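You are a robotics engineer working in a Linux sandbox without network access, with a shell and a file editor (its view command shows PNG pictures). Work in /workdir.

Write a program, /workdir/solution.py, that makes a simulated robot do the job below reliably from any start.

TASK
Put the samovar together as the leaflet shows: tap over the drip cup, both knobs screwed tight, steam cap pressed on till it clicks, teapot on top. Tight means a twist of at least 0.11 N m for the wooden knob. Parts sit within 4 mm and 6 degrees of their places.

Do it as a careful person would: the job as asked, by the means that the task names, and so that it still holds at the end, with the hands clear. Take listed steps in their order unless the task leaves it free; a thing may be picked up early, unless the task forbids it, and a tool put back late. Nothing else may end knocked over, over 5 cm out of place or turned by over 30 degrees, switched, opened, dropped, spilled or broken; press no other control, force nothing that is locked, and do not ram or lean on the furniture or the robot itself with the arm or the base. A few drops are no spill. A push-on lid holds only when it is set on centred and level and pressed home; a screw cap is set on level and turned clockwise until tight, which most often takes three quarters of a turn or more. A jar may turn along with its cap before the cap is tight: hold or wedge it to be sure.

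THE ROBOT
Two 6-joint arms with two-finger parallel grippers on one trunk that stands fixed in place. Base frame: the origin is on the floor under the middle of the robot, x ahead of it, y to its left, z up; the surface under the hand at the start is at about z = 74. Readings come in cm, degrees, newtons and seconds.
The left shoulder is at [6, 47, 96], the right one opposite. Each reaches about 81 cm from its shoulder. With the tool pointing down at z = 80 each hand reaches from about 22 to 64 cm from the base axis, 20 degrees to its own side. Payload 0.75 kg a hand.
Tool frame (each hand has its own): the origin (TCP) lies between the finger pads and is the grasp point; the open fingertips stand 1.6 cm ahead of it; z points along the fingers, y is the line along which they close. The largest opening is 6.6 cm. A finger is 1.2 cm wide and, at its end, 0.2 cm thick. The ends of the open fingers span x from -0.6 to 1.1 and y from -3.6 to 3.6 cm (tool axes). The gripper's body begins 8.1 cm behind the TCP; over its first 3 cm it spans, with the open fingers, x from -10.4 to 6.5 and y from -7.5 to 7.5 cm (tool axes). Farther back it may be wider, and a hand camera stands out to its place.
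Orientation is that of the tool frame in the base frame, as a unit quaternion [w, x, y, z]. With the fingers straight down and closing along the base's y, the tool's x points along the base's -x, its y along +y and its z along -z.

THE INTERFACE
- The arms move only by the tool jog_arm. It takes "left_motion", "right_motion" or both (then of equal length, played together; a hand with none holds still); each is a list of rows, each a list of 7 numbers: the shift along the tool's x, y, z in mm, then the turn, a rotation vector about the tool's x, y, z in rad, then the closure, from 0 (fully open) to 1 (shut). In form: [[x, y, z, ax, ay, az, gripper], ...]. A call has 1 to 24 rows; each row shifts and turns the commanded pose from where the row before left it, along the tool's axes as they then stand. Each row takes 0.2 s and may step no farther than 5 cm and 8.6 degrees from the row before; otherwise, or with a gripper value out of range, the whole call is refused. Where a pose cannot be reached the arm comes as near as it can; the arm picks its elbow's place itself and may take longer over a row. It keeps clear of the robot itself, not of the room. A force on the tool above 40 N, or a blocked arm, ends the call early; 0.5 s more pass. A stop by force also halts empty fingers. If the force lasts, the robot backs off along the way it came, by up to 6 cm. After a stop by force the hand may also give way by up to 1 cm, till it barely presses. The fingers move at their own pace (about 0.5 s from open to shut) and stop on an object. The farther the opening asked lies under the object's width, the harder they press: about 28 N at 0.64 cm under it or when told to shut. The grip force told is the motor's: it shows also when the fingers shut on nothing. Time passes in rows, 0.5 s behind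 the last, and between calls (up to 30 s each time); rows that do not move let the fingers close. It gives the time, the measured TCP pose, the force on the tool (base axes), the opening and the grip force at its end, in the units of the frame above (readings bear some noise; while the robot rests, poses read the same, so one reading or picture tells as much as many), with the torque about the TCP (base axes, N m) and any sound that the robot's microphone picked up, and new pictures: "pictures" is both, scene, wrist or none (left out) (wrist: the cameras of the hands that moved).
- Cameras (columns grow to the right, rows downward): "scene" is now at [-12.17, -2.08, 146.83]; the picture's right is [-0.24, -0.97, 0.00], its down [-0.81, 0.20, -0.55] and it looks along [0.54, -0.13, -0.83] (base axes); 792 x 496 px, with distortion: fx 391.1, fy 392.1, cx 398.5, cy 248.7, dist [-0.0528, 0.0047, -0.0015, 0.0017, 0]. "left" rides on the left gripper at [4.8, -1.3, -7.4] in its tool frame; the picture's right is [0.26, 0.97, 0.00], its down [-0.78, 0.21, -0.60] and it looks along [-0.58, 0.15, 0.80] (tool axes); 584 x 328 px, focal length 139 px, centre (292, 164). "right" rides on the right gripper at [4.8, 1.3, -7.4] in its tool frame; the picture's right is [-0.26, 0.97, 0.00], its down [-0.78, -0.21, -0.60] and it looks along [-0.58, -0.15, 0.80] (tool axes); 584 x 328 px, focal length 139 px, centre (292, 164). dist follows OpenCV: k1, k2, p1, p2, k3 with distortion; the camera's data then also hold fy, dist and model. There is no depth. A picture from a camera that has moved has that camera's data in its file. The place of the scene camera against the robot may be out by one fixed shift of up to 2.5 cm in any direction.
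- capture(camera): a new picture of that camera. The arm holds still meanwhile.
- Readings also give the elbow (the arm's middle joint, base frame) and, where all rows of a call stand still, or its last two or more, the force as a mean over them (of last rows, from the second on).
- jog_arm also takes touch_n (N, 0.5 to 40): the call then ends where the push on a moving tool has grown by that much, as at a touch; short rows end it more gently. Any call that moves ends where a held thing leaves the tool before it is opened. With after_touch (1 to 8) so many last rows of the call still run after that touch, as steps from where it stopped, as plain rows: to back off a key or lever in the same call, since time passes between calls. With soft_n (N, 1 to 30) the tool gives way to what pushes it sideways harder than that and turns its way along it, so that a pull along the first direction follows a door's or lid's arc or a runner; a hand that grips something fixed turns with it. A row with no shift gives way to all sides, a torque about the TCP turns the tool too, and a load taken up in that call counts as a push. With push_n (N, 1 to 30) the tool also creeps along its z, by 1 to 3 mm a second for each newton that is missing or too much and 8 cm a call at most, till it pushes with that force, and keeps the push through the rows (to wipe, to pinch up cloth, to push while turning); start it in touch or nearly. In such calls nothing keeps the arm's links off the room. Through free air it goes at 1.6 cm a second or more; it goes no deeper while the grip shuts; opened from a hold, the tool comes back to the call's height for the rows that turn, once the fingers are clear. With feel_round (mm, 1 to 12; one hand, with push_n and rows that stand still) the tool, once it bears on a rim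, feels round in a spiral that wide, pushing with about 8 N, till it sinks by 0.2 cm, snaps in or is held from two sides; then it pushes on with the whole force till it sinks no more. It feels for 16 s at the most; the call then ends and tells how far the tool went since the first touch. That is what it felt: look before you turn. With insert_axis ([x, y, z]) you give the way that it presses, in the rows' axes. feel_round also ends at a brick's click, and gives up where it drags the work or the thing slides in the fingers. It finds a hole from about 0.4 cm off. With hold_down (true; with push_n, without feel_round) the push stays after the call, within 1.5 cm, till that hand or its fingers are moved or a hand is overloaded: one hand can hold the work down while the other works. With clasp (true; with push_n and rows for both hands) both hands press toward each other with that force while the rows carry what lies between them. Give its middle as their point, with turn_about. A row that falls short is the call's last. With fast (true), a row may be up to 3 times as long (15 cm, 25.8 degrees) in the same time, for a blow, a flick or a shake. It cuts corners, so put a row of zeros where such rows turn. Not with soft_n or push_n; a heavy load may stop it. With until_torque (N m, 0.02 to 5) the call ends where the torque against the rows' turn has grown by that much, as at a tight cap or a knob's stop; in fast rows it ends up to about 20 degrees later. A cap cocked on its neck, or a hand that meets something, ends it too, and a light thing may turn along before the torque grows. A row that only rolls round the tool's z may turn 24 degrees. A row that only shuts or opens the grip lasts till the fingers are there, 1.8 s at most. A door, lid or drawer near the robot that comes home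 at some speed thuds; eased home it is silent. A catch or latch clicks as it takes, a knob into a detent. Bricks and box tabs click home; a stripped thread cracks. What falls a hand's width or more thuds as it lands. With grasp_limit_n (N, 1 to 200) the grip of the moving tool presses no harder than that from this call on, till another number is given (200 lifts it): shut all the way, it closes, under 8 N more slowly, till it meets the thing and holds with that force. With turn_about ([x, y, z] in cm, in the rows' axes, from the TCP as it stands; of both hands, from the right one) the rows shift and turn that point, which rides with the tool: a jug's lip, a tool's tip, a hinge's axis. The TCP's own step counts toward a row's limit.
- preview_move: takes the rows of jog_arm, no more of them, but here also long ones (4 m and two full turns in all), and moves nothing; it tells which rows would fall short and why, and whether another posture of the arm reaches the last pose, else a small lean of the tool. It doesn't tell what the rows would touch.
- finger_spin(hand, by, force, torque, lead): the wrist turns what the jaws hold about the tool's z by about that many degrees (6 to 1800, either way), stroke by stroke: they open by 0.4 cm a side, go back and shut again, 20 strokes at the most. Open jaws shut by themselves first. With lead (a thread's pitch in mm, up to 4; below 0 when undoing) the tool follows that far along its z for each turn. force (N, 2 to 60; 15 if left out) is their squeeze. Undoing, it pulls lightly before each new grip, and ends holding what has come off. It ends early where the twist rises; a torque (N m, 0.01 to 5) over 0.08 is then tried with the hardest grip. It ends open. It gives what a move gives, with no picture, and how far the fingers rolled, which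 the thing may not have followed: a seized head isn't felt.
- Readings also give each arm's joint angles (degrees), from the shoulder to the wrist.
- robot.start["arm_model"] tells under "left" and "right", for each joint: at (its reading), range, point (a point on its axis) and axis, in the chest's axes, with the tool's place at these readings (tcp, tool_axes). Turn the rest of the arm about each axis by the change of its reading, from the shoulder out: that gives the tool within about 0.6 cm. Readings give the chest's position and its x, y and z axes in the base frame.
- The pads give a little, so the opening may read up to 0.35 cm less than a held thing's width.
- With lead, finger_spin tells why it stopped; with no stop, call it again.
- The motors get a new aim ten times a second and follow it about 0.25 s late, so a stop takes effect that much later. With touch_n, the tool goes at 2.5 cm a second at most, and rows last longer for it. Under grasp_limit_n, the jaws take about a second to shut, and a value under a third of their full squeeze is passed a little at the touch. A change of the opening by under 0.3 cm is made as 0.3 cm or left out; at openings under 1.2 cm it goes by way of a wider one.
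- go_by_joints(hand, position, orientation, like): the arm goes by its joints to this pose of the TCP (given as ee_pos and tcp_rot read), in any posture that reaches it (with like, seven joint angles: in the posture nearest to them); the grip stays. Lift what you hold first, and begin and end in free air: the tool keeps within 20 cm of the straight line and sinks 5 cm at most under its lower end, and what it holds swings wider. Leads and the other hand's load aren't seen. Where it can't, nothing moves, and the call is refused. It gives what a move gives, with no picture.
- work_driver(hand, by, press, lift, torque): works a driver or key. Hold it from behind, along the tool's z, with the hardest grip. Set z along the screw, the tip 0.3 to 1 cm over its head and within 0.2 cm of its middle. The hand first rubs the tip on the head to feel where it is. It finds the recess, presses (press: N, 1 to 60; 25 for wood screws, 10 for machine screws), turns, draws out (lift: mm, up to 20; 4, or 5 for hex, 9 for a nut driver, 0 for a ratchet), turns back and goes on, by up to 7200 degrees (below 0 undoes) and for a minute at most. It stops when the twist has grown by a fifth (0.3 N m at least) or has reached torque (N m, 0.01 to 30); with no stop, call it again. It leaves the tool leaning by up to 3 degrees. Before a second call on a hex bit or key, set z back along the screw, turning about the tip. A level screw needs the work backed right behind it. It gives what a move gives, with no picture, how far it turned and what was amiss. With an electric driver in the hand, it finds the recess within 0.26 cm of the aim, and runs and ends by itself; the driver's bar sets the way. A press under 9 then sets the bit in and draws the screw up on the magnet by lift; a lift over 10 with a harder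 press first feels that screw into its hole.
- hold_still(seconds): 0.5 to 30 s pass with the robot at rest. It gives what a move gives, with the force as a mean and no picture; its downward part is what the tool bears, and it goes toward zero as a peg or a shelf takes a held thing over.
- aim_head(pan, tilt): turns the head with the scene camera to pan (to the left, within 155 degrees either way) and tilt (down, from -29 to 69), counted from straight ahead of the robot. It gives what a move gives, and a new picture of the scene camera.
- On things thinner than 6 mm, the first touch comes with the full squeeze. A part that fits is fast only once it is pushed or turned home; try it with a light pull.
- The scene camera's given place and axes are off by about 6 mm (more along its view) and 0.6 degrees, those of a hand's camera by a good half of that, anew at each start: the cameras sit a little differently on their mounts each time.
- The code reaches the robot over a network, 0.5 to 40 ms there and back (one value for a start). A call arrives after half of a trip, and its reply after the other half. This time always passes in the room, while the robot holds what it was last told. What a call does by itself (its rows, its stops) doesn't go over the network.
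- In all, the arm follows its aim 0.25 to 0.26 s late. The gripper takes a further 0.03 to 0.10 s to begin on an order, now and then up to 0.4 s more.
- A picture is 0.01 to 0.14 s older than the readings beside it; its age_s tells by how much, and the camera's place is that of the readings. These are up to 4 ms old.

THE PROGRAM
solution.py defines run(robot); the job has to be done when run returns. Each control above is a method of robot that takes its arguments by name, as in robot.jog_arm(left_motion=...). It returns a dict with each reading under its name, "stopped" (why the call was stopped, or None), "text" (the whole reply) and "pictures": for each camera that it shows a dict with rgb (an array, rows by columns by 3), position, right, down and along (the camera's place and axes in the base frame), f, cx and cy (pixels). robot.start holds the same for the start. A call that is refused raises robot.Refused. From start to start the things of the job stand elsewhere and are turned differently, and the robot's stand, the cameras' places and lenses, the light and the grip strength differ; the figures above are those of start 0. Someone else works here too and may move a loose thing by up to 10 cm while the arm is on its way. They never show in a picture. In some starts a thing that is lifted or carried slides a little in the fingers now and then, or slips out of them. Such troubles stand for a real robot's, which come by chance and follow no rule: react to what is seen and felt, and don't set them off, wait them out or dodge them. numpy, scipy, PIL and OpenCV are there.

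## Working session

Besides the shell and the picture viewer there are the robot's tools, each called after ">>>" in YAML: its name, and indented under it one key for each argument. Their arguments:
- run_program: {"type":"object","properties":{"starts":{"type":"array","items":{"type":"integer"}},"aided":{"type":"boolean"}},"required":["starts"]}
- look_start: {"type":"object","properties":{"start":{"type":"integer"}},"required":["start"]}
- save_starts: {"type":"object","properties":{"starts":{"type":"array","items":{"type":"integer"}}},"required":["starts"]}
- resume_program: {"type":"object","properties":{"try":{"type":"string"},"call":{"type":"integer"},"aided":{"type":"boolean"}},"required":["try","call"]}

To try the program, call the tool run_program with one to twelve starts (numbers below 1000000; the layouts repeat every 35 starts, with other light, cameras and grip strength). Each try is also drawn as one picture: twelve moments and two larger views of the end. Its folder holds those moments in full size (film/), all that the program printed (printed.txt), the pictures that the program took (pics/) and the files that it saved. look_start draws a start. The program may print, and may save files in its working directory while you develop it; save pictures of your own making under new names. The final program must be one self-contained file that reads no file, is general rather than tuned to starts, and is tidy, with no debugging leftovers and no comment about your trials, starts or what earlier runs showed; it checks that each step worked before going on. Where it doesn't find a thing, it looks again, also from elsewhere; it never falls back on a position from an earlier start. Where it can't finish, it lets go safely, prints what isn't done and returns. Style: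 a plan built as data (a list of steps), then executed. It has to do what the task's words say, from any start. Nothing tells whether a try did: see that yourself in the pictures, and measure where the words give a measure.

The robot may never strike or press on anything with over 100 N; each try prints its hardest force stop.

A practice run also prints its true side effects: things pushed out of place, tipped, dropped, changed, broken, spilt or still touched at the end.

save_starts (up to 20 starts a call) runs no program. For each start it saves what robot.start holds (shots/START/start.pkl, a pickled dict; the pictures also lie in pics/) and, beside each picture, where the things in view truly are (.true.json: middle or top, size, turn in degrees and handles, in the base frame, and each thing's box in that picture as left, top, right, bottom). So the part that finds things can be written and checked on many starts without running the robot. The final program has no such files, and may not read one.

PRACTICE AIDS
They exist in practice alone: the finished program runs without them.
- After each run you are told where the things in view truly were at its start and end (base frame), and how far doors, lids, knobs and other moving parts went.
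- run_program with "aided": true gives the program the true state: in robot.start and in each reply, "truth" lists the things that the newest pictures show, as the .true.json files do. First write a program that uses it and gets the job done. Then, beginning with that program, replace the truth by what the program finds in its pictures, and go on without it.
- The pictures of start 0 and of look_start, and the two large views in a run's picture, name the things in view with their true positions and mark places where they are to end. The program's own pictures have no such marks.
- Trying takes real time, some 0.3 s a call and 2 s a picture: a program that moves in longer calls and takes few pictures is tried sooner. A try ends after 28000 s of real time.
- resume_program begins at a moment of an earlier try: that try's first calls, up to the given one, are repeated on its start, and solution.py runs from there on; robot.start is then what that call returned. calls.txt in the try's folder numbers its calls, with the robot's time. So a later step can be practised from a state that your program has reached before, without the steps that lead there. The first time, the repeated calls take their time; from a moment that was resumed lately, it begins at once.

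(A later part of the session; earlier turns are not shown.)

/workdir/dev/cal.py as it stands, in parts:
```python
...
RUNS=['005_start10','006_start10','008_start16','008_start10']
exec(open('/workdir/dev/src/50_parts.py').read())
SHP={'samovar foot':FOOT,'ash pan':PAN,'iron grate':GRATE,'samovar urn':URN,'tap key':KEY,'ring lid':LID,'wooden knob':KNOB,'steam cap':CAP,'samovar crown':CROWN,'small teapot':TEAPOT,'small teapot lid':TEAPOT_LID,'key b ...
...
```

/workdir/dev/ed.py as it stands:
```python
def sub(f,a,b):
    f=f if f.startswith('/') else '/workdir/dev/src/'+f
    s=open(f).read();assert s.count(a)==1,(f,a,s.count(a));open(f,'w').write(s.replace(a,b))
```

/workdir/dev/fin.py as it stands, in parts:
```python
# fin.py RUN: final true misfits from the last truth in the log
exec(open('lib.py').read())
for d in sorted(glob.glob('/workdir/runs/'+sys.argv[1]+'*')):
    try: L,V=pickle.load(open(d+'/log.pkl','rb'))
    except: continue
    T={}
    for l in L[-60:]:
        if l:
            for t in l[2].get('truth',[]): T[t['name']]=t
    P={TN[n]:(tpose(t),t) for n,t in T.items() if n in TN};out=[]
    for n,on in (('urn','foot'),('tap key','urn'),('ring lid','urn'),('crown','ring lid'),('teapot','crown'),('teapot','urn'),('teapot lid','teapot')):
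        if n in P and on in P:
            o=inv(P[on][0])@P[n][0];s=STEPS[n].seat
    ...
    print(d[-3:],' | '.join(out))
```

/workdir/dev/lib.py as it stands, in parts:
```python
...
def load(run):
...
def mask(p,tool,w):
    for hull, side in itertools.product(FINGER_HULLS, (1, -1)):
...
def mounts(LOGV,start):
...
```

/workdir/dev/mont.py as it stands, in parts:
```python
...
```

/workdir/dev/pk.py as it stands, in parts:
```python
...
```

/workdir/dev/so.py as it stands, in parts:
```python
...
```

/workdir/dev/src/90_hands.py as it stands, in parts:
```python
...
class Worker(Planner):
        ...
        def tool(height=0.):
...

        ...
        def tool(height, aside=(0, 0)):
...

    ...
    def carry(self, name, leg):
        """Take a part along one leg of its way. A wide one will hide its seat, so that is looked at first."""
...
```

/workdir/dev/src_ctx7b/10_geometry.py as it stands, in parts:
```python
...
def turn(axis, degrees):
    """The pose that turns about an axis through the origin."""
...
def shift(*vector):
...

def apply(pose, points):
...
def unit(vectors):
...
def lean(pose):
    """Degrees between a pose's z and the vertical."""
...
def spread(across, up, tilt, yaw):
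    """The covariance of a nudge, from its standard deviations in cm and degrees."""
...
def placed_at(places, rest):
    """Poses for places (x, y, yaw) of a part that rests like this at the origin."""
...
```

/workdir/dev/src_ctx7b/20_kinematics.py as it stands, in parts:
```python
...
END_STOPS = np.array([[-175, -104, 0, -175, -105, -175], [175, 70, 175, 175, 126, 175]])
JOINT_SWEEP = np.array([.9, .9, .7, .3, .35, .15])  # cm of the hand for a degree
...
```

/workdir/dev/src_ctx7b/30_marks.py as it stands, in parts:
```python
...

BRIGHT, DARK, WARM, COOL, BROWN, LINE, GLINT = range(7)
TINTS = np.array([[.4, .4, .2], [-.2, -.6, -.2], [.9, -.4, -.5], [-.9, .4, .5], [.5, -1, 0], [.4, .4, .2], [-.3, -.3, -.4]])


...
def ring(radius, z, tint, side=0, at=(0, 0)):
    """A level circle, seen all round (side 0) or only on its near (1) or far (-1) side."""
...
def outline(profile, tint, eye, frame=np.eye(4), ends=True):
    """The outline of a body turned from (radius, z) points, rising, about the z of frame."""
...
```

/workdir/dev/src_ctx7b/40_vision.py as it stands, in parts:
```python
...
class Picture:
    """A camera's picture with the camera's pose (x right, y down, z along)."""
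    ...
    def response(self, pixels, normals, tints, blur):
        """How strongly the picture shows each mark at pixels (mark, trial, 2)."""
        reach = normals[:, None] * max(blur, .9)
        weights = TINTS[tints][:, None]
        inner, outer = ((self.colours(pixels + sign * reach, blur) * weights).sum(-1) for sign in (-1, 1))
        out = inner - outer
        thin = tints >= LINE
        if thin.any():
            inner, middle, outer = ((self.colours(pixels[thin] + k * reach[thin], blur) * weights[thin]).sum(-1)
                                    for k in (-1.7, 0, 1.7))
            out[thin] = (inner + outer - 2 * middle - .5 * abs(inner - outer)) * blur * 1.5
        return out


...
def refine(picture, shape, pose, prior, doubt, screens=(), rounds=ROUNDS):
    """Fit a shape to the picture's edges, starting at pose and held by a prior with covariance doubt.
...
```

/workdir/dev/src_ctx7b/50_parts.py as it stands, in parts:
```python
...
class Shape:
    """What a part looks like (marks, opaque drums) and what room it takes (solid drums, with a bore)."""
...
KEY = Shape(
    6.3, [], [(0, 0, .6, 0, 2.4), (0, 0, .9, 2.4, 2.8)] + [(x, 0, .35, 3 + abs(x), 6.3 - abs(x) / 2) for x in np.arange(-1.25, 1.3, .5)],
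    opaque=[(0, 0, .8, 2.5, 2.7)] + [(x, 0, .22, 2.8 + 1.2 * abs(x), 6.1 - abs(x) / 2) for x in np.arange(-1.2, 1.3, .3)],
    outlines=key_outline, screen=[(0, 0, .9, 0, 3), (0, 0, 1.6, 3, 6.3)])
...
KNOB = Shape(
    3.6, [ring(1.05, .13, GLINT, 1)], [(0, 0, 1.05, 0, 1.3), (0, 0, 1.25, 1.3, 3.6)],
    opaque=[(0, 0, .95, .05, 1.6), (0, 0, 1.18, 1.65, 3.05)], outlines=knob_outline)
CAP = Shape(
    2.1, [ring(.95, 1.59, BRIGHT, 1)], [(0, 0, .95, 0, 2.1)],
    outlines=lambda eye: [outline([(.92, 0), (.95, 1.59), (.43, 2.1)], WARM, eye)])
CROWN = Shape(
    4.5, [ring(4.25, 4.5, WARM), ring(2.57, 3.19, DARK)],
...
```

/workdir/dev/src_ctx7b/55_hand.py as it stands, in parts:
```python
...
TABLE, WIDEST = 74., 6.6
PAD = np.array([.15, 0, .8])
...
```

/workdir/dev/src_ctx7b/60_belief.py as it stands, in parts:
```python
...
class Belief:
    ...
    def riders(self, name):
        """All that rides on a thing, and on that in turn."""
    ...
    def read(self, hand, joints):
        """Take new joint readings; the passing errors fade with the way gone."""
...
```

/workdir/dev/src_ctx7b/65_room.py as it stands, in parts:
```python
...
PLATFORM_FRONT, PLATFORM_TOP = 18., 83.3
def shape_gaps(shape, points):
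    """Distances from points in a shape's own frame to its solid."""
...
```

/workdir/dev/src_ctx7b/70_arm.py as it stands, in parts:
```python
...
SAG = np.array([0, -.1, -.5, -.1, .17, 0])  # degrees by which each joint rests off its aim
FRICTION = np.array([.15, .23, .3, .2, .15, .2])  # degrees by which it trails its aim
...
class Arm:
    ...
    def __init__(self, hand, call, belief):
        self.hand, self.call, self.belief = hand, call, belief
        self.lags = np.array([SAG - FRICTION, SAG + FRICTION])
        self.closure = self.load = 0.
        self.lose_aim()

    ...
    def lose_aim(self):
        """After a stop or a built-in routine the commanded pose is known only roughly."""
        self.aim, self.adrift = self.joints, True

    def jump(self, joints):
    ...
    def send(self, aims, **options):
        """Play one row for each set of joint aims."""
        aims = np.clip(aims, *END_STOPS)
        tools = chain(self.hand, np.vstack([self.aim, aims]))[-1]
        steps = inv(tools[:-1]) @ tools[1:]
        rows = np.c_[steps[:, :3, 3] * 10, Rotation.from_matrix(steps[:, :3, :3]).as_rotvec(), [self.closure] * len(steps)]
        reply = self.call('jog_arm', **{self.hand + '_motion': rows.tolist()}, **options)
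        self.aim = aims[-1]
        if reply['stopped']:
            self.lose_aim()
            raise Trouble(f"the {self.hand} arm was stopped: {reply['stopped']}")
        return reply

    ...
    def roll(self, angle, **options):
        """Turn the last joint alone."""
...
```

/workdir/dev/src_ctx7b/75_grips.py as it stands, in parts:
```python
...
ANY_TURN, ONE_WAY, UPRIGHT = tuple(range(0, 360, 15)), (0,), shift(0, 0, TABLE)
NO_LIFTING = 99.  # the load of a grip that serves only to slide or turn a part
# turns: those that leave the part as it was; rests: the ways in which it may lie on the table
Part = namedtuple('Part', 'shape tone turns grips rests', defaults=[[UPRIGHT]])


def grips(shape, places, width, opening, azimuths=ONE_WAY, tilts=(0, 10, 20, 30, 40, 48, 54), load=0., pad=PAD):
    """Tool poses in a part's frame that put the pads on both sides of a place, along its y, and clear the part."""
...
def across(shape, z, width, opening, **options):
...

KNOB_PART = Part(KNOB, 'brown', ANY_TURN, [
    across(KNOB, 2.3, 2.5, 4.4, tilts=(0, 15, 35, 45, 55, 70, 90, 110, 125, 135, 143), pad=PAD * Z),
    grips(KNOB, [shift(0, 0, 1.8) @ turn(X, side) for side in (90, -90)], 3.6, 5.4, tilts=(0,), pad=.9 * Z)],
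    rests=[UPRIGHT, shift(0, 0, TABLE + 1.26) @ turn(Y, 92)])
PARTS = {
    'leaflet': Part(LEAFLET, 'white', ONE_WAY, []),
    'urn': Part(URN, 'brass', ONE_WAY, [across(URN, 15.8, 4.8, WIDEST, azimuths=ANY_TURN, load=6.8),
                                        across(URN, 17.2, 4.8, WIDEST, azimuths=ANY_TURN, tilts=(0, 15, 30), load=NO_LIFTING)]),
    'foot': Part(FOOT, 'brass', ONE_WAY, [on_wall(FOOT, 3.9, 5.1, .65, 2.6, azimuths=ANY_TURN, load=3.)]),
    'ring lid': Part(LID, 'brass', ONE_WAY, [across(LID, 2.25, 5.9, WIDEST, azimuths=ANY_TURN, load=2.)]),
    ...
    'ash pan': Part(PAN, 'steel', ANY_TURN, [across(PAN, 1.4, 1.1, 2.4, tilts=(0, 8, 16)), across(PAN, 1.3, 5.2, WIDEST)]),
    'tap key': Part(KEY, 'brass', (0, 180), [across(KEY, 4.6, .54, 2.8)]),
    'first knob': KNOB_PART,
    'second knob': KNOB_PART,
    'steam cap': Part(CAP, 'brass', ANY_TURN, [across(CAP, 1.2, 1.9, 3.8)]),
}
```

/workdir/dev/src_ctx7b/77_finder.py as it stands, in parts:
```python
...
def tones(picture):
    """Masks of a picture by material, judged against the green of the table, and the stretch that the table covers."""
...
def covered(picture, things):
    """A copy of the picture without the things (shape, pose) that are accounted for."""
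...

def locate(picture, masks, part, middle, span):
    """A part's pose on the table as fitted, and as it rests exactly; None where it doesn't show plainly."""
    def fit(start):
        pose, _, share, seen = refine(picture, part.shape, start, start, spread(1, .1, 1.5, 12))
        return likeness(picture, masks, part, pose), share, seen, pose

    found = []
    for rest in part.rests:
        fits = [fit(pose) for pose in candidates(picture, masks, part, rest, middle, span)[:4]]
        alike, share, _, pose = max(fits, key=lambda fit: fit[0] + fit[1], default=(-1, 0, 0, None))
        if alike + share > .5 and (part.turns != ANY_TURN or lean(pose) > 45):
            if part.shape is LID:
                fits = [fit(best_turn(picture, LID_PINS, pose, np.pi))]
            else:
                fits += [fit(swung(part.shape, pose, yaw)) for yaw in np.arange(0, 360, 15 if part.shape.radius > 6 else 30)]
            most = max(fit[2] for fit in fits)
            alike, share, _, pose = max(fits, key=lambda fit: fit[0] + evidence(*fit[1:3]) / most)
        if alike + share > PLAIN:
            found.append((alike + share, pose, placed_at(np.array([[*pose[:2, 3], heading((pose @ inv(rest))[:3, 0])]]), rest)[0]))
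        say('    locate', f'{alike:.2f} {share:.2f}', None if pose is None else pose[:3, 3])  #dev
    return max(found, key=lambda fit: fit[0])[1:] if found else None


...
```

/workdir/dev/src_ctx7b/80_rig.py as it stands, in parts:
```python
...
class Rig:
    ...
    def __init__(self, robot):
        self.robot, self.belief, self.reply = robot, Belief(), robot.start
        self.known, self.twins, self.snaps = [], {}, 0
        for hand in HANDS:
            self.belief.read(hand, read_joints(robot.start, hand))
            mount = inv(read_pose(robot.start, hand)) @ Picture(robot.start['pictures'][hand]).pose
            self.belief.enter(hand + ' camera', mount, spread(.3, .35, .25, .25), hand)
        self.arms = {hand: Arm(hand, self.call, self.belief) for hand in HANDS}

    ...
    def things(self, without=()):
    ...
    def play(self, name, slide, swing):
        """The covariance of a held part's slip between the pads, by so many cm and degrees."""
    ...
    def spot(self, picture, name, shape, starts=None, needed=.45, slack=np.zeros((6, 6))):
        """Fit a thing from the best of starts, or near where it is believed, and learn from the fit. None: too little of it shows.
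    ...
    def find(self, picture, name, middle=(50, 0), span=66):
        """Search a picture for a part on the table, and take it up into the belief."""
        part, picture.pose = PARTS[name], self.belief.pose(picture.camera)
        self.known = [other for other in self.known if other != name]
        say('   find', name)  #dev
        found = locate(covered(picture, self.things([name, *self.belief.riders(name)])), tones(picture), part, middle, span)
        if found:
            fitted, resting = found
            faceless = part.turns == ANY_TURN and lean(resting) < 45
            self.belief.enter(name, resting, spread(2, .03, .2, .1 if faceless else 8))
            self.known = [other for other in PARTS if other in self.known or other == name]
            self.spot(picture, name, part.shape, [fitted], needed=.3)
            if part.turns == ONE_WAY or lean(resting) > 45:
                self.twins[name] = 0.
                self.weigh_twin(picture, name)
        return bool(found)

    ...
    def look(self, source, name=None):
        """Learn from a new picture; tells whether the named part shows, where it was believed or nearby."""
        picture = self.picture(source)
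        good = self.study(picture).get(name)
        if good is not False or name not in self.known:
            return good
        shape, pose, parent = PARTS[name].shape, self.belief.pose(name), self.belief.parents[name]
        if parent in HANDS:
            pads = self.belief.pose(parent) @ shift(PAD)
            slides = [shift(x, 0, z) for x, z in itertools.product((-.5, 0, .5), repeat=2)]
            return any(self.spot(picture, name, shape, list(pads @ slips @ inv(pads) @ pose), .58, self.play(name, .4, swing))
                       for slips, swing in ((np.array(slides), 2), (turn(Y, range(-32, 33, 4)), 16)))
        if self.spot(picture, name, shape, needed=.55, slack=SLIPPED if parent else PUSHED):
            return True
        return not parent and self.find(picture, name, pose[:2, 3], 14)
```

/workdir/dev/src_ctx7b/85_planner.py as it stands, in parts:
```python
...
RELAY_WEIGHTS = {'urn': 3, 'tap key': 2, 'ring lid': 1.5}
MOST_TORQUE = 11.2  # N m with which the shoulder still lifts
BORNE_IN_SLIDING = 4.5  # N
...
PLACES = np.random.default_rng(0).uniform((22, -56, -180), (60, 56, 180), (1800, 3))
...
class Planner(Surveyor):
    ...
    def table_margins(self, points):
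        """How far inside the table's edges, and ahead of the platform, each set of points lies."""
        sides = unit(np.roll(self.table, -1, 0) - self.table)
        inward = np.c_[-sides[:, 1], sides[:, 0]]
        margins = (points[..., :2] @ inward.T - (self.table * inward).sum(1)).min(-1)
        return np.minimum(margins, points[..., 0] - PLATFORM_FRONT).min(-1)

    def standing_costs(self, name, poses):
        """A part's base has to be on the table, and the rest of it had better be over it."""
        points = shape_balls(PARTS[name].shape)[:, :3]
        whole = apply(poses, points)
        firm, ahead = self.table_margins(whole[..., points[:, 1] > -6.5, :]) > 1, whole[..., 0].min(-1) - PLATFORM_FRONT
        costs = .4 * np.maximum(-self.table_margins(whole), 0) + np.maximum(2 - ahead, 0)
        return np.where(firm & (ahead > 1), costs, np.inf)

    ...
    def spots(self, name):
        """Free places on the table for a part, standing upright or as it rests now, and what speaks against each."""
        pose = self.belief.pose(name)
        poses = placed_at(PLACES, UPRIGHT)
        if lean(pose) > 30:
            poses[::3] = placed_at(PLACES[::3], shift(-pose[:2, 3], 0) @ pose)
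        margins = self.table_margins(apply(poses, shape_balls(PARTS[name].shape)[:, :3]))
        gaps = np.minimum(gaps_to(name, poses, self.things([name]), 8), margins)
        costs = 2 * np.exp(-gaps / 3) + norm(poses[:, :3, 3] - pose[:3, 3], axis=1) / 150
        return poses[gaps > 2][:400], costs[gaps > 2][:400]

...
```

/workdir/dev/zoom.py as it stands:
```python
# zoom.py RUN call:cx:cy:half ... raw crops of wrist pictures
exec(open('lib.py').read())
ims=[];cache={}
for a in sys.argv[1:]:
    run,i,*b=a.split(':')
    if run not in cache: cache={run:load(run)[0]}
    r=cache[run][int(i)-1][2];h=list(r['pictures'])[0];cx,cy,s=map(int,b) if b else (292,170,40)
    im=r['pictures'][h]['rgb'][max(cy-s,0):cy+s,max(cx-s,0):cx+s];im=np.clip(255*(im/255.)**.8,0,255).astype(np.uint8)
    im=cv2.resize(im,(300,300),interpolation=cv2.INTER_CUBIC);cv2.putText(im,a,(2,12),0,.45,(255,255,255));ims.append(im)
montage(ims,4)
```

```bash
cd /workdir/dev; cp -r src src_ctx8a
python3 - <<'E'
from ed import sub
sub('30_marks.py','BRIGHT, DARK, WARM, COOL, BROWN, LINE, GLINT = range(7)','BRIGHT, DARK, WARM, COOL, BROWN, EITHER, LINE, GLINT = range(8)')
sub('30_marks.py','[.5, -1, 0], [.4, .4, .2], [-.3, -.3, -.4]])','[.5, -1, 0],\n                  [.4, .4, .2], [.4, .4, .2], [-.3, -.3, -.4]])')
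sub('40_vision.py','        out = inner - outer\n','        out = np.where(tints[:, None] == EITHER, abs(inner - outer), inner - outer)\n')
E
cat > cp1.py <<'E'
# in-hand cap fits with model variants
exec(open('lib.py').read())
V0=CAP
def mk(edges,tint): return Shape(2.1,edges,[(0,0,.95,0,2.1)],outlines=lambda eye:[outline([(.92, 0), (.95, 1.59), (.43, 2.1)], tint, eye)])
VAR={'old':V0,'top':mk([ring(.95,1.59,BRIGHT,1),ring(.43,2.1,EITHER)],WARM),'all':mk([ring(.95,1.59,EITHER,1),ring(.43,2.1,EITHER)],EITHER),'top2':mk([ring(.95,1.59,EITHER,1),ring(.43,2.1,EITHER)],WARM)}
for d in ('027_start101','027_start104','027_start109','027_start110','027_start113','027_start117'):
    L,V=load(d);M=mounts(V,0);seen=set();k=0
    for i,name,camera,cp,pose,others,good,share in V:
        if name!='steam cap' or i in seen or camera=='scene camera': continue
        seen.add(i);r=L[i-1][2];h=camera.split()[0]
        if not(r[h+'_grasp_force']>5 and norm(pose[:3,3]-cp[:3,3])<12.5 and lean(pose)<8) or k>2: continue
        k+=1;p=Picture(r['pictures'][h],cp);tool=cp@inv(M[h]);mask(p,tool,r[h+'_width']);out=[]
        x,y,z=tool[:3,:3].T
        for n,S in VAR.items():
            D=spread(.05,.05,1,1)+np.outer(np.r_[x,0,0,0],np.r_[x,0,0,0])*.1+np.outer(np.r_[z,0,0,0],np.r_[z,0,0,0])*.1
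            f=refine(p,S,pose,pose,D*.2);e=inv(tool)@f[0]-inv(tool)@pose
            alt=[refine(p,S,shift(a*x+b*z)@pose,pose,D*3) for a in (-.5,0,.5) for b in (-.5,0,.5)];b=max(alt,key=lambda f:f[2]);eb=inv(tool)@b[0]-inv(tool)@pose
            out.append(f'{n} {f[2]:.2f} {e[0,3]:+.2f},{e[2,3]:+.2f} ({b[2]:.2f} {eb[0,3]:+.2f},{eb[2,3]:+.2f})')
        print(d[-3:],i,' | '.join(out))
E
python3 cp1.py
```

```text
101 743 old 0.76 -0.01,+0.02 (0.79 -0.04,+0.09) | top 0.70 -0.01,+0.03 (0.75 -0.02,+0.06) | all 0.74 +0.02,-0.03 (0.77 +0.06,-0.08) | top2 0.70 -0.01,+0.03 (0.71 -0.03,+0.07)
101 749 old 0.29 -0.00,+0.00 (0.30 +0.00,+0.00) | top 0.55 -0.01,+0.04 (0.57 -0.06,+0.15) | all 0.85 -0.00,+0.03 (0.86 -0.02,+0.07) | top2 0.55 -0.01,+0.04 (0.57 -0.06,+0.15)
101 751 old 0.62 +0.00,-0.00 (0.63 +0.01,-0.03) | top 0.59 -0.00,+0.00 (0.60 -0.09,+0.17) | all 0.62 -0.01,+0.00 (0.66 -0.06,+0.09) | top2 0.59 -0.00,+0.00 (0.60 -0.09,+0.17)
104 679 old 0.86 -0.01,+0.02 (0.87 -0.02,+0.05) | top 0.88 -0.01,+0.03 (0.91 -0.04,+0.06) | all 0.81 +0.00,-0.00 (0.76 -0.01,-0.07) | top2 0.93 -0.01,+0.02 (0.94 -0.03,+0.06)
104 685 old 0.22 -0.01,+0.01 (0.23 -0.03,+0.06) | top 0.43 +0.02,+0.01 (0.47 -0.05,+0.11) | all 0.81 +0.03,-0.00 (0.82 +0.04,-0.04) | top2 0.48 +0.02,+0.01 (0.49 -0.04,+0.10)
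104 687 old 0.37 -0.01,+0.01 (0.41 -0.02,+0.04) | top 0.39 +0.06,+0.06 (0.41 +0.08,+0.01) | all 0.73 +0.05,+0.07 (0.73 +0.04,+0.05) | top2 0.45 +0.06,+0.06 (0.47 +0.08,+0.01)
109 758 old 0.89 -0.00,+0.00 (0.91 -0.01,+0.01) | top 0.74 +0.00,+0.01 (0.73 -0.01,+0.02) | all 0.65 +0.03,-0.03 (0.68 +0.09,-0.12) | top2 0.74 +0.00,+0.01 (0.73 -0.01,+0.02)
109 762 old 0.42 +0.00,+0.00 (0.42 -0.00,+0.00) | top 0.44 -0.01,+0.04 (0.47 -0.05,+0.11) | all 0.68 +0.00,-0.00 (0.70 +0.01,-0.02) | top2 0.50 -0.01,+0.03 (0.55 -0.05,+0.11)
109 764 old 0.35 +0.00,+0.00 (0.37 -0.01,+0.03) | top 0.38 -0.01,+0.05 (0.41 -0.07,+0.16) | all 0.61 +0.03,-0.00 (0.63 +0.05,-0.02) | top2 0.42 -0.01,+0.04 (0.47 -0.07,+0.17)
110 736 old 0.86 -0.00,+0.01 (0.87 -0.01,+0.01) | top 0.60 -0.01,+0.02 (0.60 -0.02,+0.02) | all 0.36 +0.01,+0.02 (0.37 +0.01,+0.05) | top2 0.60 -0.01,+0.02 (0.60 -0.02,+0.02)
110 741 old 0.43 +0.01,-0.02 (0.44 +0.06,-0.09) | top 0.33 -0.00,-0.01 (0.35 +0.05,-0.07) | all 0.44 +0.00,+0.01 (0.44 -0.01,+0.03) | top2 0.34 -0.00,-0.01 (0.35 +0.04,-0.05)
110 743 old 0.01 -0.00,-0.00 (0.28 +0.89,+0.50) | top 0.12 -0.02,-0.03 (0.36 +0.53,-0.17) | all 0.48 +0.07,+0.05 (0.57 -0.16,+0.35) | top2 0.18 +0.03,+0.02 (0.38 +0.53,-0.16)
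113 195 old 0.87 -0.01,+0.01 (0.88 -0.02,+0.02) | top 0.76 -0.01,+0.03 (0.78 -0.04,+0.06) | all 0.73 -0.02,+0.02 (0.75 -0.05,+0.05) | top2 0.76 -0.01,+0.03 (0.78 -0.04,+0.06)
113 198 old 0.88 -0.01,+0.02 (0.89 -0.03,+0.05) | top 0.72 -0.01,+0.02 (0.73 -0.03,+0.05) | all 0.60 -0.01,-0.01 (0.65 -0.04,+0.02) | top2 0.72 -0.01,+0.02 (0.73 -0.03,+0.05)
113 200 old 0.89 -0.00,+0.00 (0.90 -0.01,+0.00) | top 0.71 -0.00,+0.00 (0.72 -0.01,+0.01) | all 0.58 -0.01,+0.01 (0.60 -0.03,+0.04) | top2 0.71 -0.00,+0.00 (0.72 -0.01,+0.01)
117 177 old 0.78 -0.00,+0.00 (0.78 -0.01,+0.01) | top 0.59 -0.01,+0.03 (0.60 -0.04,+0.06) | all 0.57 -0.00,+0.02 (0.59 +0.01,+0.00) | top2 0.59 -0.01,+0.03 (0.60 -0.04,+0.06)
117 179 old 0.83 +0.00,-0.01 (0.81 -0.01,+0.01) | top 0.64 -0.01,+0.01 (0.65 -0.02,+0.03) | all 0.53 +0.01,-0.00 (0.57 +0.05,-0.02) | top2 0.64 -0.01,+0.01 (0.65 -0.02,+0.03)
117 181 old 0.75 +0.00,-0.00 (0.80 +0.01,-0.01) | top 0.58 -0.01,+0.03 (0.62 -0.02,+0.04) | all 0.41 -0.00,+0.04 (0.43 -0.01,+0.09) | top2 0.58 -0.01,+0.03 (0.62 -0.02,+0.04)
```

```bash
cd /workdir/dev; cat > cp2.py <<'E'
# in-hand fits: normal vs polarity-free, for looks with a low share
exec(open('lib.py').read())
def plain(S):
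    T=copy.copy(S)
    def marks(eye):
        m=S.marks(eye);m[m[:,12]<LINE,12]=EITHER;return m
    T.marks=marks;return T
stat={}
for d in sorted(glob.glob('/workdir/runs/027*/log.pkl')):
    L,V=pickle.load(open(d,'rb'));M=mounts(V,0);seen=set()
    for i,name,camera,cp,pose,others,good,share in V:
        if name not in PARTS or (i,name) in seen or camera=='scene camera' or name=='steam cap': continue
        seen.add((i,name));r=L[i-1][2];h=camera.split()[0];tool=cp@inv(M[h]);S0=PARTS[name].shape
        if not(r[h+'_grasp_force']>5 and shape_gaps(S0,apply(inv(pose)@tool,PAD[None]))[0]<.5): continue
        stat.setdefault(name,[]).append(share)
        if share>.5: continue
        p=Picture(r['pictures'][h],cp);mask(p,tool,r[h+'_width']);out=[];x,y,z=tool[:3,:3].T
        for n,S in (('old',S0),('any',plain(S0))):
            D=spread(.05,.05,1,1)+np.outer(np.r_[x,0,0,0],np.r_[x,0,0,0])*.1+np.outer(np.r_[z,0,0,0],np.r_[z,0,0,0])*.1
            f=refine(p,S,pose,pose,D*.2);e=inv(tool)@f[0]-inv(tool)@pose
            alt=[refine(p,S,shift(a*x+b*z)@pose,pose,D*3) for a in (-.5,0,.5) for b in (-.5,0,.5)];b=max(alt,key=lambda f:f[2]);eb=inv(tool)@b[0]-inv(tool)@pose
            out.append(f'{n} {f[2]:.2f} {e[0,3]:+.2f},{e[2,3]:+.2f} ({b[2]:.2f} {eb[0,3]:+.2f},{eb[2,3]:+.2f})')
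        if share<.45: print(d[-11:-8],i,name,f[3],' | '.join(out))
for n,s in stat.items(): print(n,len(s),np.percentile(s,[0,10,50,90]).round(2))
E
python3 cp2.py
```

```text
101 378 tap key 30 old 0.34 -0.00,+0.00 (0.44 -0.31,-0.18) | any 0.56 -0.00,+0.03 (0.73 -0.23,-0.13)
101 380 tap key 30 old 0.11 -0.00,-0.00 (0.25 +0.42,+0.23) | any 0.60 +0.02,+0.01 (0.65 -0.18,-0.23)
101 465 first knob 40 old 0.39 +0.01,-0.01 (0.39 +0.02,-0.03) | any 0.43 +0.01,-0.01 (0.47 -0.23,+0.25)
101 467 first knob 40 old 0.31 +0.00,+0.06 (0.38 -0.11,+0.21) | any 0.41 -0.02,+0.07 (0.51 -0.14,+0.27)
101 476 first knob 41 old 0.31 +0.00,+0.01 (0.40 -0.19,+0.25) | any 0.34 -0.00,+0.03 (0.52 -0.24,+0.35)
101 585 second knob 40 old 0.44 +0.00,+0.00 (0.46 -0.01,+0.02) | any 0.48 +0.01,+0.00 (0.53 -0.27,+0.31)
102 229 ash pan 48 old 0.44 -0.00,+0.00 (0.45 -0.01,+0.01) | any 0.53 -0.00,+0.00 (0.60 +0.01,-0.02)
102 344 tap key 42 old 0.30 -0.01,-0.01 (0.28 -0.01,-0.01) | any 0.45 -0.10,-0.01 (0.48 -0.10,-0.12)
102 346 tap key 50 old 0.36 +0.01,-0.00 (0.49 +0.14,+0.39) | any 0.45 +0.03,-0.03 (0.49 +0.16,+0.32)
102 426 first knob 41 old 0.40 +0.00,-0.00 (0.43 -0.00,-0.00) | any 0.52 +0.00,-0.01 (0.52 +0.01,-0.02)
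104 299 tap key 51 old 0.40 +0.00,+0.01 (0.43 -0.03,+0.12) | any 0.37 +0.04,-0.01 (0.69 -0.36,-0.45)
104 390 first knob 35 old 0.35 +0.00,-0.01 (0.39 -0.00,+0.00) | any 0.46 +0.00,-0.00 (0.47 -0.02,+0.02)
104 392 first knob 35 old 0.30 -0.01,+0.01 (0.34 +0.01,-0.01) | any 0.47 -0.01,-0.00 (0.50 -0.03,+0.02)
104 515 second knob 39 old 0.34 +0.00,-0.01 (0.34 +0.05,-0.06) | any 0.39 -0.03,-0.02 (0.50 -0.14,+0.09)
104 517 second knob 40 old 0.37 -0.01,+0.01 (0.40 -0.02,+0.04) | any 0.46 -0.01,+0.00 (0.50 -0.02,+0.02)
104 530 second knob 39 old 0.43 -0.02,+0.03 (0.44 -0.05,+0.07) | any 0.50 -0.02,+0.02 (0.49 -0.05,+0.07)
109 376 tap key 55 old 0.38 +0.02,+0.01 (0.43 +0.15,-0.19) | any 0.42 -0.03,-0.01 (0.62 +0.03,-0.18)
109 471 first knob 38 old 0.41 +0.01,-0.01 (0.41 +0.02,-0.02) | any 0.43 +0.00,+0.02 (0.50 -0.17,+0.19)
109 473 first knob 38 old 0.46 +0.00,-0.00 (0.46 +0.00,-0.01) | any 0.48 -0.00,+0.02 (0.50 -0.08,+0.13)
109 486 first knob 37 old 0.38 -0.01,+0.02 (0.42 -0.06,+0.08) | any 0.42 -0.02,+0.04 (0.51 -0.14,+0.19)
109 618 second knob 41 old 0.46 -0.01,+0.01 (0.45 -0.03,+0.03) | any 0.54 -0.02,+0.01 (0.55 -0.03,+0.02)
109 620 second knob 41 old 0.33 -0.01,+0.01 (0.34 -0.03,+0.09) | any 0.47 -0.02,+0.04 (0.49 -0.04,+0.11)
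109 629 second knob 36 old 0.47 -0.01,+0.04 (0.50 -0.06,+0.15) | any 0.59 -0.01,+0.07 (0.62 -0.07,+0.16)
110 209 ash pan 44 old 0.42 +0.00,-0.00 (0.43 -0.01,+0.00) | any 0.43 +0.00,-0.00 (0.49 -0.29,+0.15)
110 376 tap key 54 old 0.31 +0.00,-0.00 (0.31 +0.04,-0.09) | any 0.36 -0.03,-0.04 (0.42 -0.09,+0.00)
110 460 first knob 36 old 0.32 +0.00,-0.01 (0.34 -0.03,+0.03) | any 0.38 +0.00,-0.01 (0.41 +0.03,-0.04)
110 462 first knob 35 old 0.34 -0.01,+0.02 (0.36 -0.05,+0.12) | any 0.52 -0.01,+0.05 (0.53 -0.05,+0.12)
110 478 first knob 35 old 0.26 -0.01,+0.02 (0.31 -0.07,+0.19) | any 0.46 -0.02,+0.09 (0.48 -0.05,+0.18)
110 588 second knob 41 old 0.24 -0.00,+0.00 (0.28 +0.07,-0.08) | any 0.28 -0.02,+0.00 (0.39 -0.22,+0.18)
110 590 second knob 41 old 0.27 -0.02,+0.03 (0.28 -0.07,+0.12) | any 0.41 -0.02,+0.02 (0.44 -0.10,+0.10)
110 600 second knob 41 old 0.19 -0.01,+0.02 (0.24 -0.08,+0.18) | any 0.38 -0.02,+0.06 (0.46 -0.16,+0.22)
111 28 tap key 54 old 0.45 +0.00,-0.02 (0.46 +0.08,-0.22) | any 0.46 -0.02,-0.04 (0.53 +0.00,-0.17)
113 382 tap key 24 old 0.23 +0.01,+0.01 (0.23 +0.01,+0.00) | any 0.59 +0.03,+0.03 (0.58 +0.02,+0.04)
113 384 tap key 24 old 0.29 +0.01,+0.00 (0.26 +0.00,-0.00) | any 0.72 +0.02,+0.03 (0.77 +0.02,+0.10)
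113 467 first knob 42 old 0.41 -0.00,+0.00 (0.43 +0.01,-0.01) | any 0.52 -0.02,+0.02 (0.54 -0.04,+0.04)
113 469 first knob 41 old 0.40 -0.01,+0.02 (0.40 -0.03,+0.03) | any 0.54 -0.01,+0.00 (0.55 +0.01,-0.02)
113 478 first knob 40 old 0.38 -0.02,+0.03 (0.38 -0.03,+0.05) | any 0.48 -0.01,+0.01 (0.51 +0.00,-0.00)
113 589 second knob 42 old 0.42 +0.01,-0.01 (0.43 +0.01,-0.02) | any 0.47 -0.00,-0.00 (0.50 -0.12,+0.12)
113 591 second knob 40 old 0.41 -0.01,+0.01 (0.42 -0.01,+0.02) | any 0.52 -0.01,+0.01 (0.54 -0.03,+0.03)
113 601 second knob 40 old 0.37 -0.03,+0.04 (0.39 -0.07,+0.10) | any 0.50 -0.04,+0.05 (0.55 -0.09,+0.11)
117 86 first knob 37 old 0.47 -0.01,+0.03 (0.47 -0.04,+0.06) | any 0.42 -0.00,+0.02 (0.55 +0.11,-0.31)
117 349 tap key 22 old 0.34 -0.02,-0.02 (0.36 -0.04,-0.02) | any 0.52 +0.04,+0.00 (0.70 -0.13,-0.09)
117 351 tap key 25 old 0.39 -0.00,+0.00 (0.41 -0.00,+0.00) | any 0.55 -0.01,-0.01 (0.63 +0.00,-0.12)
117 432 first knob 39 old 0.43 -0.01,+0.02 (0.43 -0.03,+0.05) | any 0.47 -0.00,+0.01 (0.47 -0.05,+0.07)
117 434 first knob 38 old 0.39 -0.01,+0.02 (0.39 -0.01,+0.03) | any 0.50 -0.01,+0.02 (0.50 +0.00,+0.01)
117 455 first knob 39 old 0.24 +0.00,+0.01 (0.34 -0.19,+0.21) | any 0.30 -0.01,+0.00 (0.47 -0.22,+0.23)
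117 585 second knob 46 old 0.36 -0.00,-0.00 (0.37 +0.00,-0.00) | any 0.43 -0.00,+0.00 (0.45 +0.06,-0.05)
117 587 second knob 46 old 0.42 -0.00,+0.01 (0.44 -0.01,+0.02) | any 0.49 +0.00,-0.00 (0.52 -0.00,+0.01)
117 597 second knob 42 old 0.43 -0.01,+0.03 (0.44 -0.03,+0.07) | any 0.60 -0.00,+0.02 (0.60 -0.03,+0.07)
ash pan 36 [0.43 0.46 0.54 0.74]
first knob 82 [0.24 0.38 0.72 0.89]
second knob 71 [0.19 0.38 0.67 0.88]
teapot lid 15 [0.53 0.64 0.81 0.98]
grate 30 [0.57 0.64 0.79 0.97]
tap key 35 [0.14 0.29 0.48 0.65]
crown 9 [0.55 0.66 0.77 0.87]
```

```bash
cd /workdir/dev; grep -h "placed" ../runs/027_*/say.txt | sed -E 's/^\[[0-9]+\] +placed (.*) (True|False|None) \[.*/\1 \2/' | sort | uniq -c; grep -H "placed.* \(False\|None\) \[" ../runs/027_*/say.txt | sed -E 's/TRUE z \[[^]]*\] //; s/ +/ /g' | cut -c17-170 | head -24
```

```text
      9 ash pan None
      3 ash pan True
      3 crown True
     25 first knob True
      9 grate None
      1 grate True
      9 ring lid True
     23 second knob True
     17 steam cap True
     11 tap key True
      3 teapot True
      5 teapot lid True
     10 urn True
t101/say.txt:[280] placed ash pan None [0.16 0.1 0.07 0.59 0.1 0.06] c [29.1, 7.8, 77.2] tilt 0 yaw 174.0 belief-err [ 1.07 -0.41 0.03]
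t101/say.txt:[321] placed grate None [ 0.02 0.06 0.18 0.16 -0.03 0. ] c [29.0, 7.8, 79.8] tilt 0 yaw 137.0 belief-err [ 0.92 -0.43 0.14]
t102/say.txt:[252] placed ash pan None [-0.14 -0.08 0.15 -0.56 0.49 -0.19] c [34.8, 3.8, 77.2] tilt 0 yaw 116.0 belief-err [ 0.12 -0.25 0.17]
t102/say.txt:[290] placed grate None [-0.03 -0.03 0.21 -0.25 0.07 0.11] c [34.9, 3.7, 79.8] tilt 0 yaw 32.0 belief-err [ 0.11 -0.09 0.23]
t104/say.txt:[199] placed ash pan None [-0.12 -0.01 0.12 0.01 0.08 0.01] c [37.1, 2.6, 77.2] tilt 0 yaw 142.0 belief-err [-0.02 0.23 0.12]
t104/say.txt:[237] placed grate None [ 0.2 0.25 0.25 0.16 -0.16 -0.04] c [37.3, 2.8, 79.8] tilt 0 yaw 9.0 belief-err [0.09 0.28 0.23]
t108/say.txt:[251] placed ash pan None [ 0.01 -0.19 0.11 -0.06 0.06 0.11] c [36.9, 0.6, 77.2] tilt 0 yaw 40.0 belief-err [-0.18 -0.3 0.1 ]
t108/say.txt:[290] placed grate None [ 0.01 0.07 0.27 0.14 0.16 -0.32] c [36.8, 0.8, 79.8] tilt 0 yaw 5.0 belief-err [-0.05 -0.23 0.25]
t109/say.txt:[254] placed ash pan None [-0.03 0.13 0.2 0.69 0.39 -0.04] c [30.1, 5.9, 77.2] tilt 0 yaw 62.0 belief-err [0.13 0.08 0.19]
t109/say.txt:[292] placed grate None [ 0.15 0.06 0.15 -0.16 -0.15 0.02] c [30.2, 5.7, 79.8] tilt 0 yaw -174.0 belief-err [0.15 0.16 0.14]
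t110/say.txt:[229] placed ash pan None [-0.06 -0.09 0.11 -0.41 0.36 -0.02] c [37.5, 0.2, 77.2] tilt 0 yaw -26.0 belief-err [ 0.19 -0.54 0.06]
t110/say.txt:[274] placed grate None [-0.03 -0. 0.19 0.13 -0.14 0.3 ] c [37.4, 0.0, 79.8] tilt 0 yaw -160.0 belief-err [ 0.33 -0.26 0.12]
t111/say.txt:[232] placed ash pan None [ 0.09 0.01 0.17 -0.2 -0.06 0.01] c [36.6, 3.8, 77.2] tilt 0 yaw 89.0 belief-err [-0.31 -0.28 0.16]
t111/say.txt:[272] placed grate None [-0.01 -0.06 0.34 0. 0.08 -0.23] c [36.4, 3.5, 79.8] tilt 0 yaw 135.0 belief-err [-0.17 -0.06 0.32]
t113/say.txt:[274] placed ash pan None [-0.16 0.12 0.12 0.59 0.7 -0.05] c [38.2, 9.9, 77.2] tilt 0 yaw -163.0 belief-err [-0.31 0.22 0.08]
t113/say.txt:[310] placed grate None [-0.3 0.02 0.18 0.23 0.78 -0.09] c [38.2, 9.9, 79.8] tilt 0 yaw -70.0 belief-err [-0.48 0.12 0.11]
t117/say.txt:[253] placed ash pan None [ 0.07 0.09 0.06 -0.1 -0.04 0.3 ] c [36.6, 2.2, 77.2] tilt 0 yaw -8.0 belief-err [-0.5 0.02 0.05]
t117/say.txt:[293] placed grate None [-0.03 0.14 0.19 0.12 0.18 0.12] c [36.4, 2.1, 79.8] tilt 0 yaw 169.0 belief-err [-0.36 0.19 0.16]
```

```bash
cd /workdir/dev; diff -rq src src_ctx8a; python3 - <<'E'
from ed import sub
# A: memory
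sub('85_planner.py','''        sides = unit(np.roll(self.table, -1, 0) - self.table)
        inward = np.c_[-sides[:, 1], sides[:, 0]]
        margins = (points[..., :2] @ inward.T - (self.table * inward).sum(1)).min(-1)
        return np.minimum(margins, points[..., 0] - PLATFORM_FRONT).min(-1)
''','''        margins = points[..., 0].min(-1) - PLATFORM_FRONT
        for corner, (x, y) in zip(self.table, unit(np.roll(self.table, -1, 0) - self.table)):
            margins = np.minimum(margins, (points @ [-y, x, 0]).min(-1) - corner @ [-y, x])
        return margins
''')
sub('85_planner.py','''        whole = apply(poses, points)
        firm, ahead = self.table_margins(whole[..., points[:, 1] > -6.5, :]) > 1, whole[..., 0].min(-1) - PLATFORM_FRONT
''','''        base, whole = (apply(poses, some[cv2.convexHull(np.float32(some[:, :2]), returnPoints=False)[:, 0]])
                       for some in (points[points[:, 1] > -6.5], points))
        firm, ahead = self.table_margins(base) > 1, whole[..., 0].min(-1) - PLATFORM_FRONT
''')
# B
sub('85_planner.py','MOST_TORQUE = 11.2  #','MOST_TORQUE = 10.55  #')
sub('70_arm.py','''        aims = np.clip(aims, *END_STOPS)
''','''        aims = np.clip(aims, *END_STOPS)
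        lead = int(abs((aims[0] - self.aim) * JOINT_SWEEP)[:3].sum() / 4)
        if lead:
            self.send(np.linspace(self.aim, aims[0], lead + 2)[1:-1])
''')
sub('70_arm.py','''        self.lags = np.array([SAG - FRICTION, SAG + FRICTION])
        self.closure''','''        self.closure''')
sub('70_arm.py','''        """After a stop or a built-in routine the commanded pose is known only roughly."""
        self.aim, self.adrift = self.joints, True
''','''        """After a stop the commanded pose is known only roughly, and the lags learnt on the way may be wrong."""
        self.aim, self.adrift = self.joints, True
        self.lags = np.array([SAG - FRICTION, SAG + FRICTION])
''')
# C: cap against the lid
sub('50_parts.py','''CAP = Shape(
    2.1, [ring(.95, 1.59, BRIGHT, 1)], [(0, 0, .95, 0, 2.1)],
    outlines=lambda eye: [outline([(.92, 0), (.95, 1.59), (.43, 2.1)], WARM, eye)])
''','''CAP_PROFILE = [(.92, 0), (.95, 1.59), (.43, 2.1)]
CAP = Shape(2.1, [ring(.95, 1.59, BRIGHT, 1)], [(0, 0, .95, 0, 2.1)], outlines=lambda eye: [outline(CAP_PROFILE, WARM, eye)])
CAP_BEFORE_BRASS = Shape(
    2.1, [ring(.95, 1.59, EITHER, 1), ring(.43, 2.1, EITHER)], CAP.solid, outlines=lambda eye: [outline(CAP_PROFILE, EITHER, eye)])
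''')
sub('80_rig.py','''            pads = self.belief.pose(parent) @ shift(PAD)
            slides = [shift(x, 0, z) for x, z in itertools.product((-.5, 0, .5), repeat=2)]
            return any(self.spot(picture, name, shape, list(pads @ slips @ inv(pads) @ pose), .58, self.play(name, .4, swing))
                       for slips, swing in ((np.array(slides), 2), (turn(Y, range(-32, 33, 4)), 16)))
''','''            pads = self.belief.pose(parent) @ shift(PAD)
            slides = np.array([shift(x, 0, z) for x, z in itertools.product((-.5, 0, .5), repeat=2)])
            guesses = [(shape, slides, .4, 2)]
            if shape is CAP:
                guesses += [(CAP_BEFORE_BRASS, slides[[4]], .1, 1), (CAP_BEFORE_BRASS, slides, .4, 2)]
            if shape.radius > 4:
                guesses += [(shape, turn(Y, range(-32, 33, 4)), .4, 16)]
            return any(self.spot(picture, name, looks, list(pads @ slips @ inv(pads) @ pose), .58, self.play(name, slide, swing))
                       for looks, slips, slide, swing in guesses)
''')
# F: fallen parts
sub('75_grips.py','''# turns: those that leave the part as it was; rests: the ways in which it may lie on the table
Part = namedtuple('Part', 'shape tone turns grips rests', defaults=[[UPRIGHT]])
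''','''# turns: those that leave the part as it was; rests: the ways in which it may be laid out; falls: those in which it may land
Part = namedtuple('Part', 'shape tone turns grips rests falls', defaults=[[UPRIGHT], []])
''')
sub('75_grips.py','''KNOB_PART = Part(KNOB, 'brown', ANY_TURN, [
    across(KNOB, 2.3, 2.5, 4.4, tilts=(0, 15, 35, 45, 55, 70, 90, 110, 125, 135, 143), pad=PAD * Z),
    grips(KNOB, [shift(0, 0, 1.8) @ turn(X, side) for side in (90, -90)], 3.6, 5.4, tilts=(0,), pad=.9 * Z)],
    rests=[UPRIGHT, shift(0, 0, TABLE + 1.26) @ turn(Y, 92)])
''','''def lying(height, axis, tilt):
    return shift(0, 0, TABLE + height) @ turn(axis, tilt)


ALL_ROUND = (0, 15, 35, 45, 55, 70, 90, 110, 125, 135, 143)
KNOB_PART = Part(KNOB, 'brown', ANY_TURN, [
    across(KNOB, 2.3, 2.5, 4.4, tilts=ALL_ROUND, pad=PAD * Z),
    grips(KNOB, [shift(0, 0, 1.8) @ turn(X, side) for side in (90, -90)], 3.6, 5.4, tilts=(0,), pad=.9 * Z)],
    rests=[UPRIGHT, lying(1.26, Y, 92)])
KEY_PART = Part(KEY, 'brass', (0, 180), [
    across(KEY, 4.6, .54, 2.8, tilts=(0, 10, 20, 30, 40, 48, 54, 75)),
    across(KEY, 4.5, 3.2, 5., azimuths=(90,), tilts=(48, 54, 100), pad=np.array([.3, 0, 1.25]))],
    falls=[lying(1.35, X, 99.5), lying(.44, Y, 75)])
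CAP_PART = Part(CAP, 'brass', ANY_TURN, [across(CAP, 1.2, 1.9, 3.8, tilts=(0, 10, 20, 30, 40, 48, 54, 70, 90, 110, 135))],
                falls=[lying(.94, Y, 89), lying(1.79, Y, 135.5)])
''')
sub('75_grips.py',"Part(KEY, 'brass', (0, 180), [across(KEY, 4.6, .54, 2.8)]),","KEY_PART,")
sub('75_grips.py',"Part(CAP, 'brass', ANY_TURN, [across(CAP, 1.2, 1.9, 3.8)]),","CAP_PART,")
sub('80_rig.py','''        self.known, self.twins, self.snaps = [], {}, 0
''','''        self.known, self.twins, self.handled, self.snaps = [], {}, set(), 0
''')
sub('80_rig.py','''        found = locate(covered(picture, self.things([name, *self.belief.riders(name)])), tones(picture), part, middle, span)
''','''        rests = part.rests + part.falls * (name in self.handled)
        found = locate(covered(picture, self.things([name, *self.belief.riders(name)])), tones(picture), part, rests, middle, span)
''')
sub('77_finder.py','def locate(picture, masks, part, middle, span):','def locate(picture, masks, part, rests, middle, span):')
sub('77_finder.py','    for rest in part.rests:','    for rest in rests:')
sub('85_planner.py','''        """Free places on the table for a part, standing upright or as it rests now, and what speaks against each."""
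        pose = self.belief.pose(name)
        poses = placed_at(PLACES, UPRIGHT)
        if lean(pose) > 30:
            poses[::3] = placed_at(PLACES[::3], shift(-pose[:2, 3], 0) @ pose)
''','''        """Free places on the table for a part, upright or no farther from that than it is now, and what speaks against each."""
        pose = self.belief.pose(name)
        poses = placed_at(PLACES, UPRIGHT)
        for k, rest in enumerate(rest for rest in PARTS[name].rests + PARTS[name].falls if 0 < lean(rest) < lean(pose) + 10):
            poses[k::3] = placed_at(PLACES[k::3], rest)
''')
E
grep -n "locate(" *.py | head
```

```text
Files src/30_marks.py and src_ctx8a/30_marks.py differ
Files src/40_vision.py and src_ctx8a/40_vision.py differ
f4.py:17:        else: m,pose=locate(p,M,part,(50,0),66)
```

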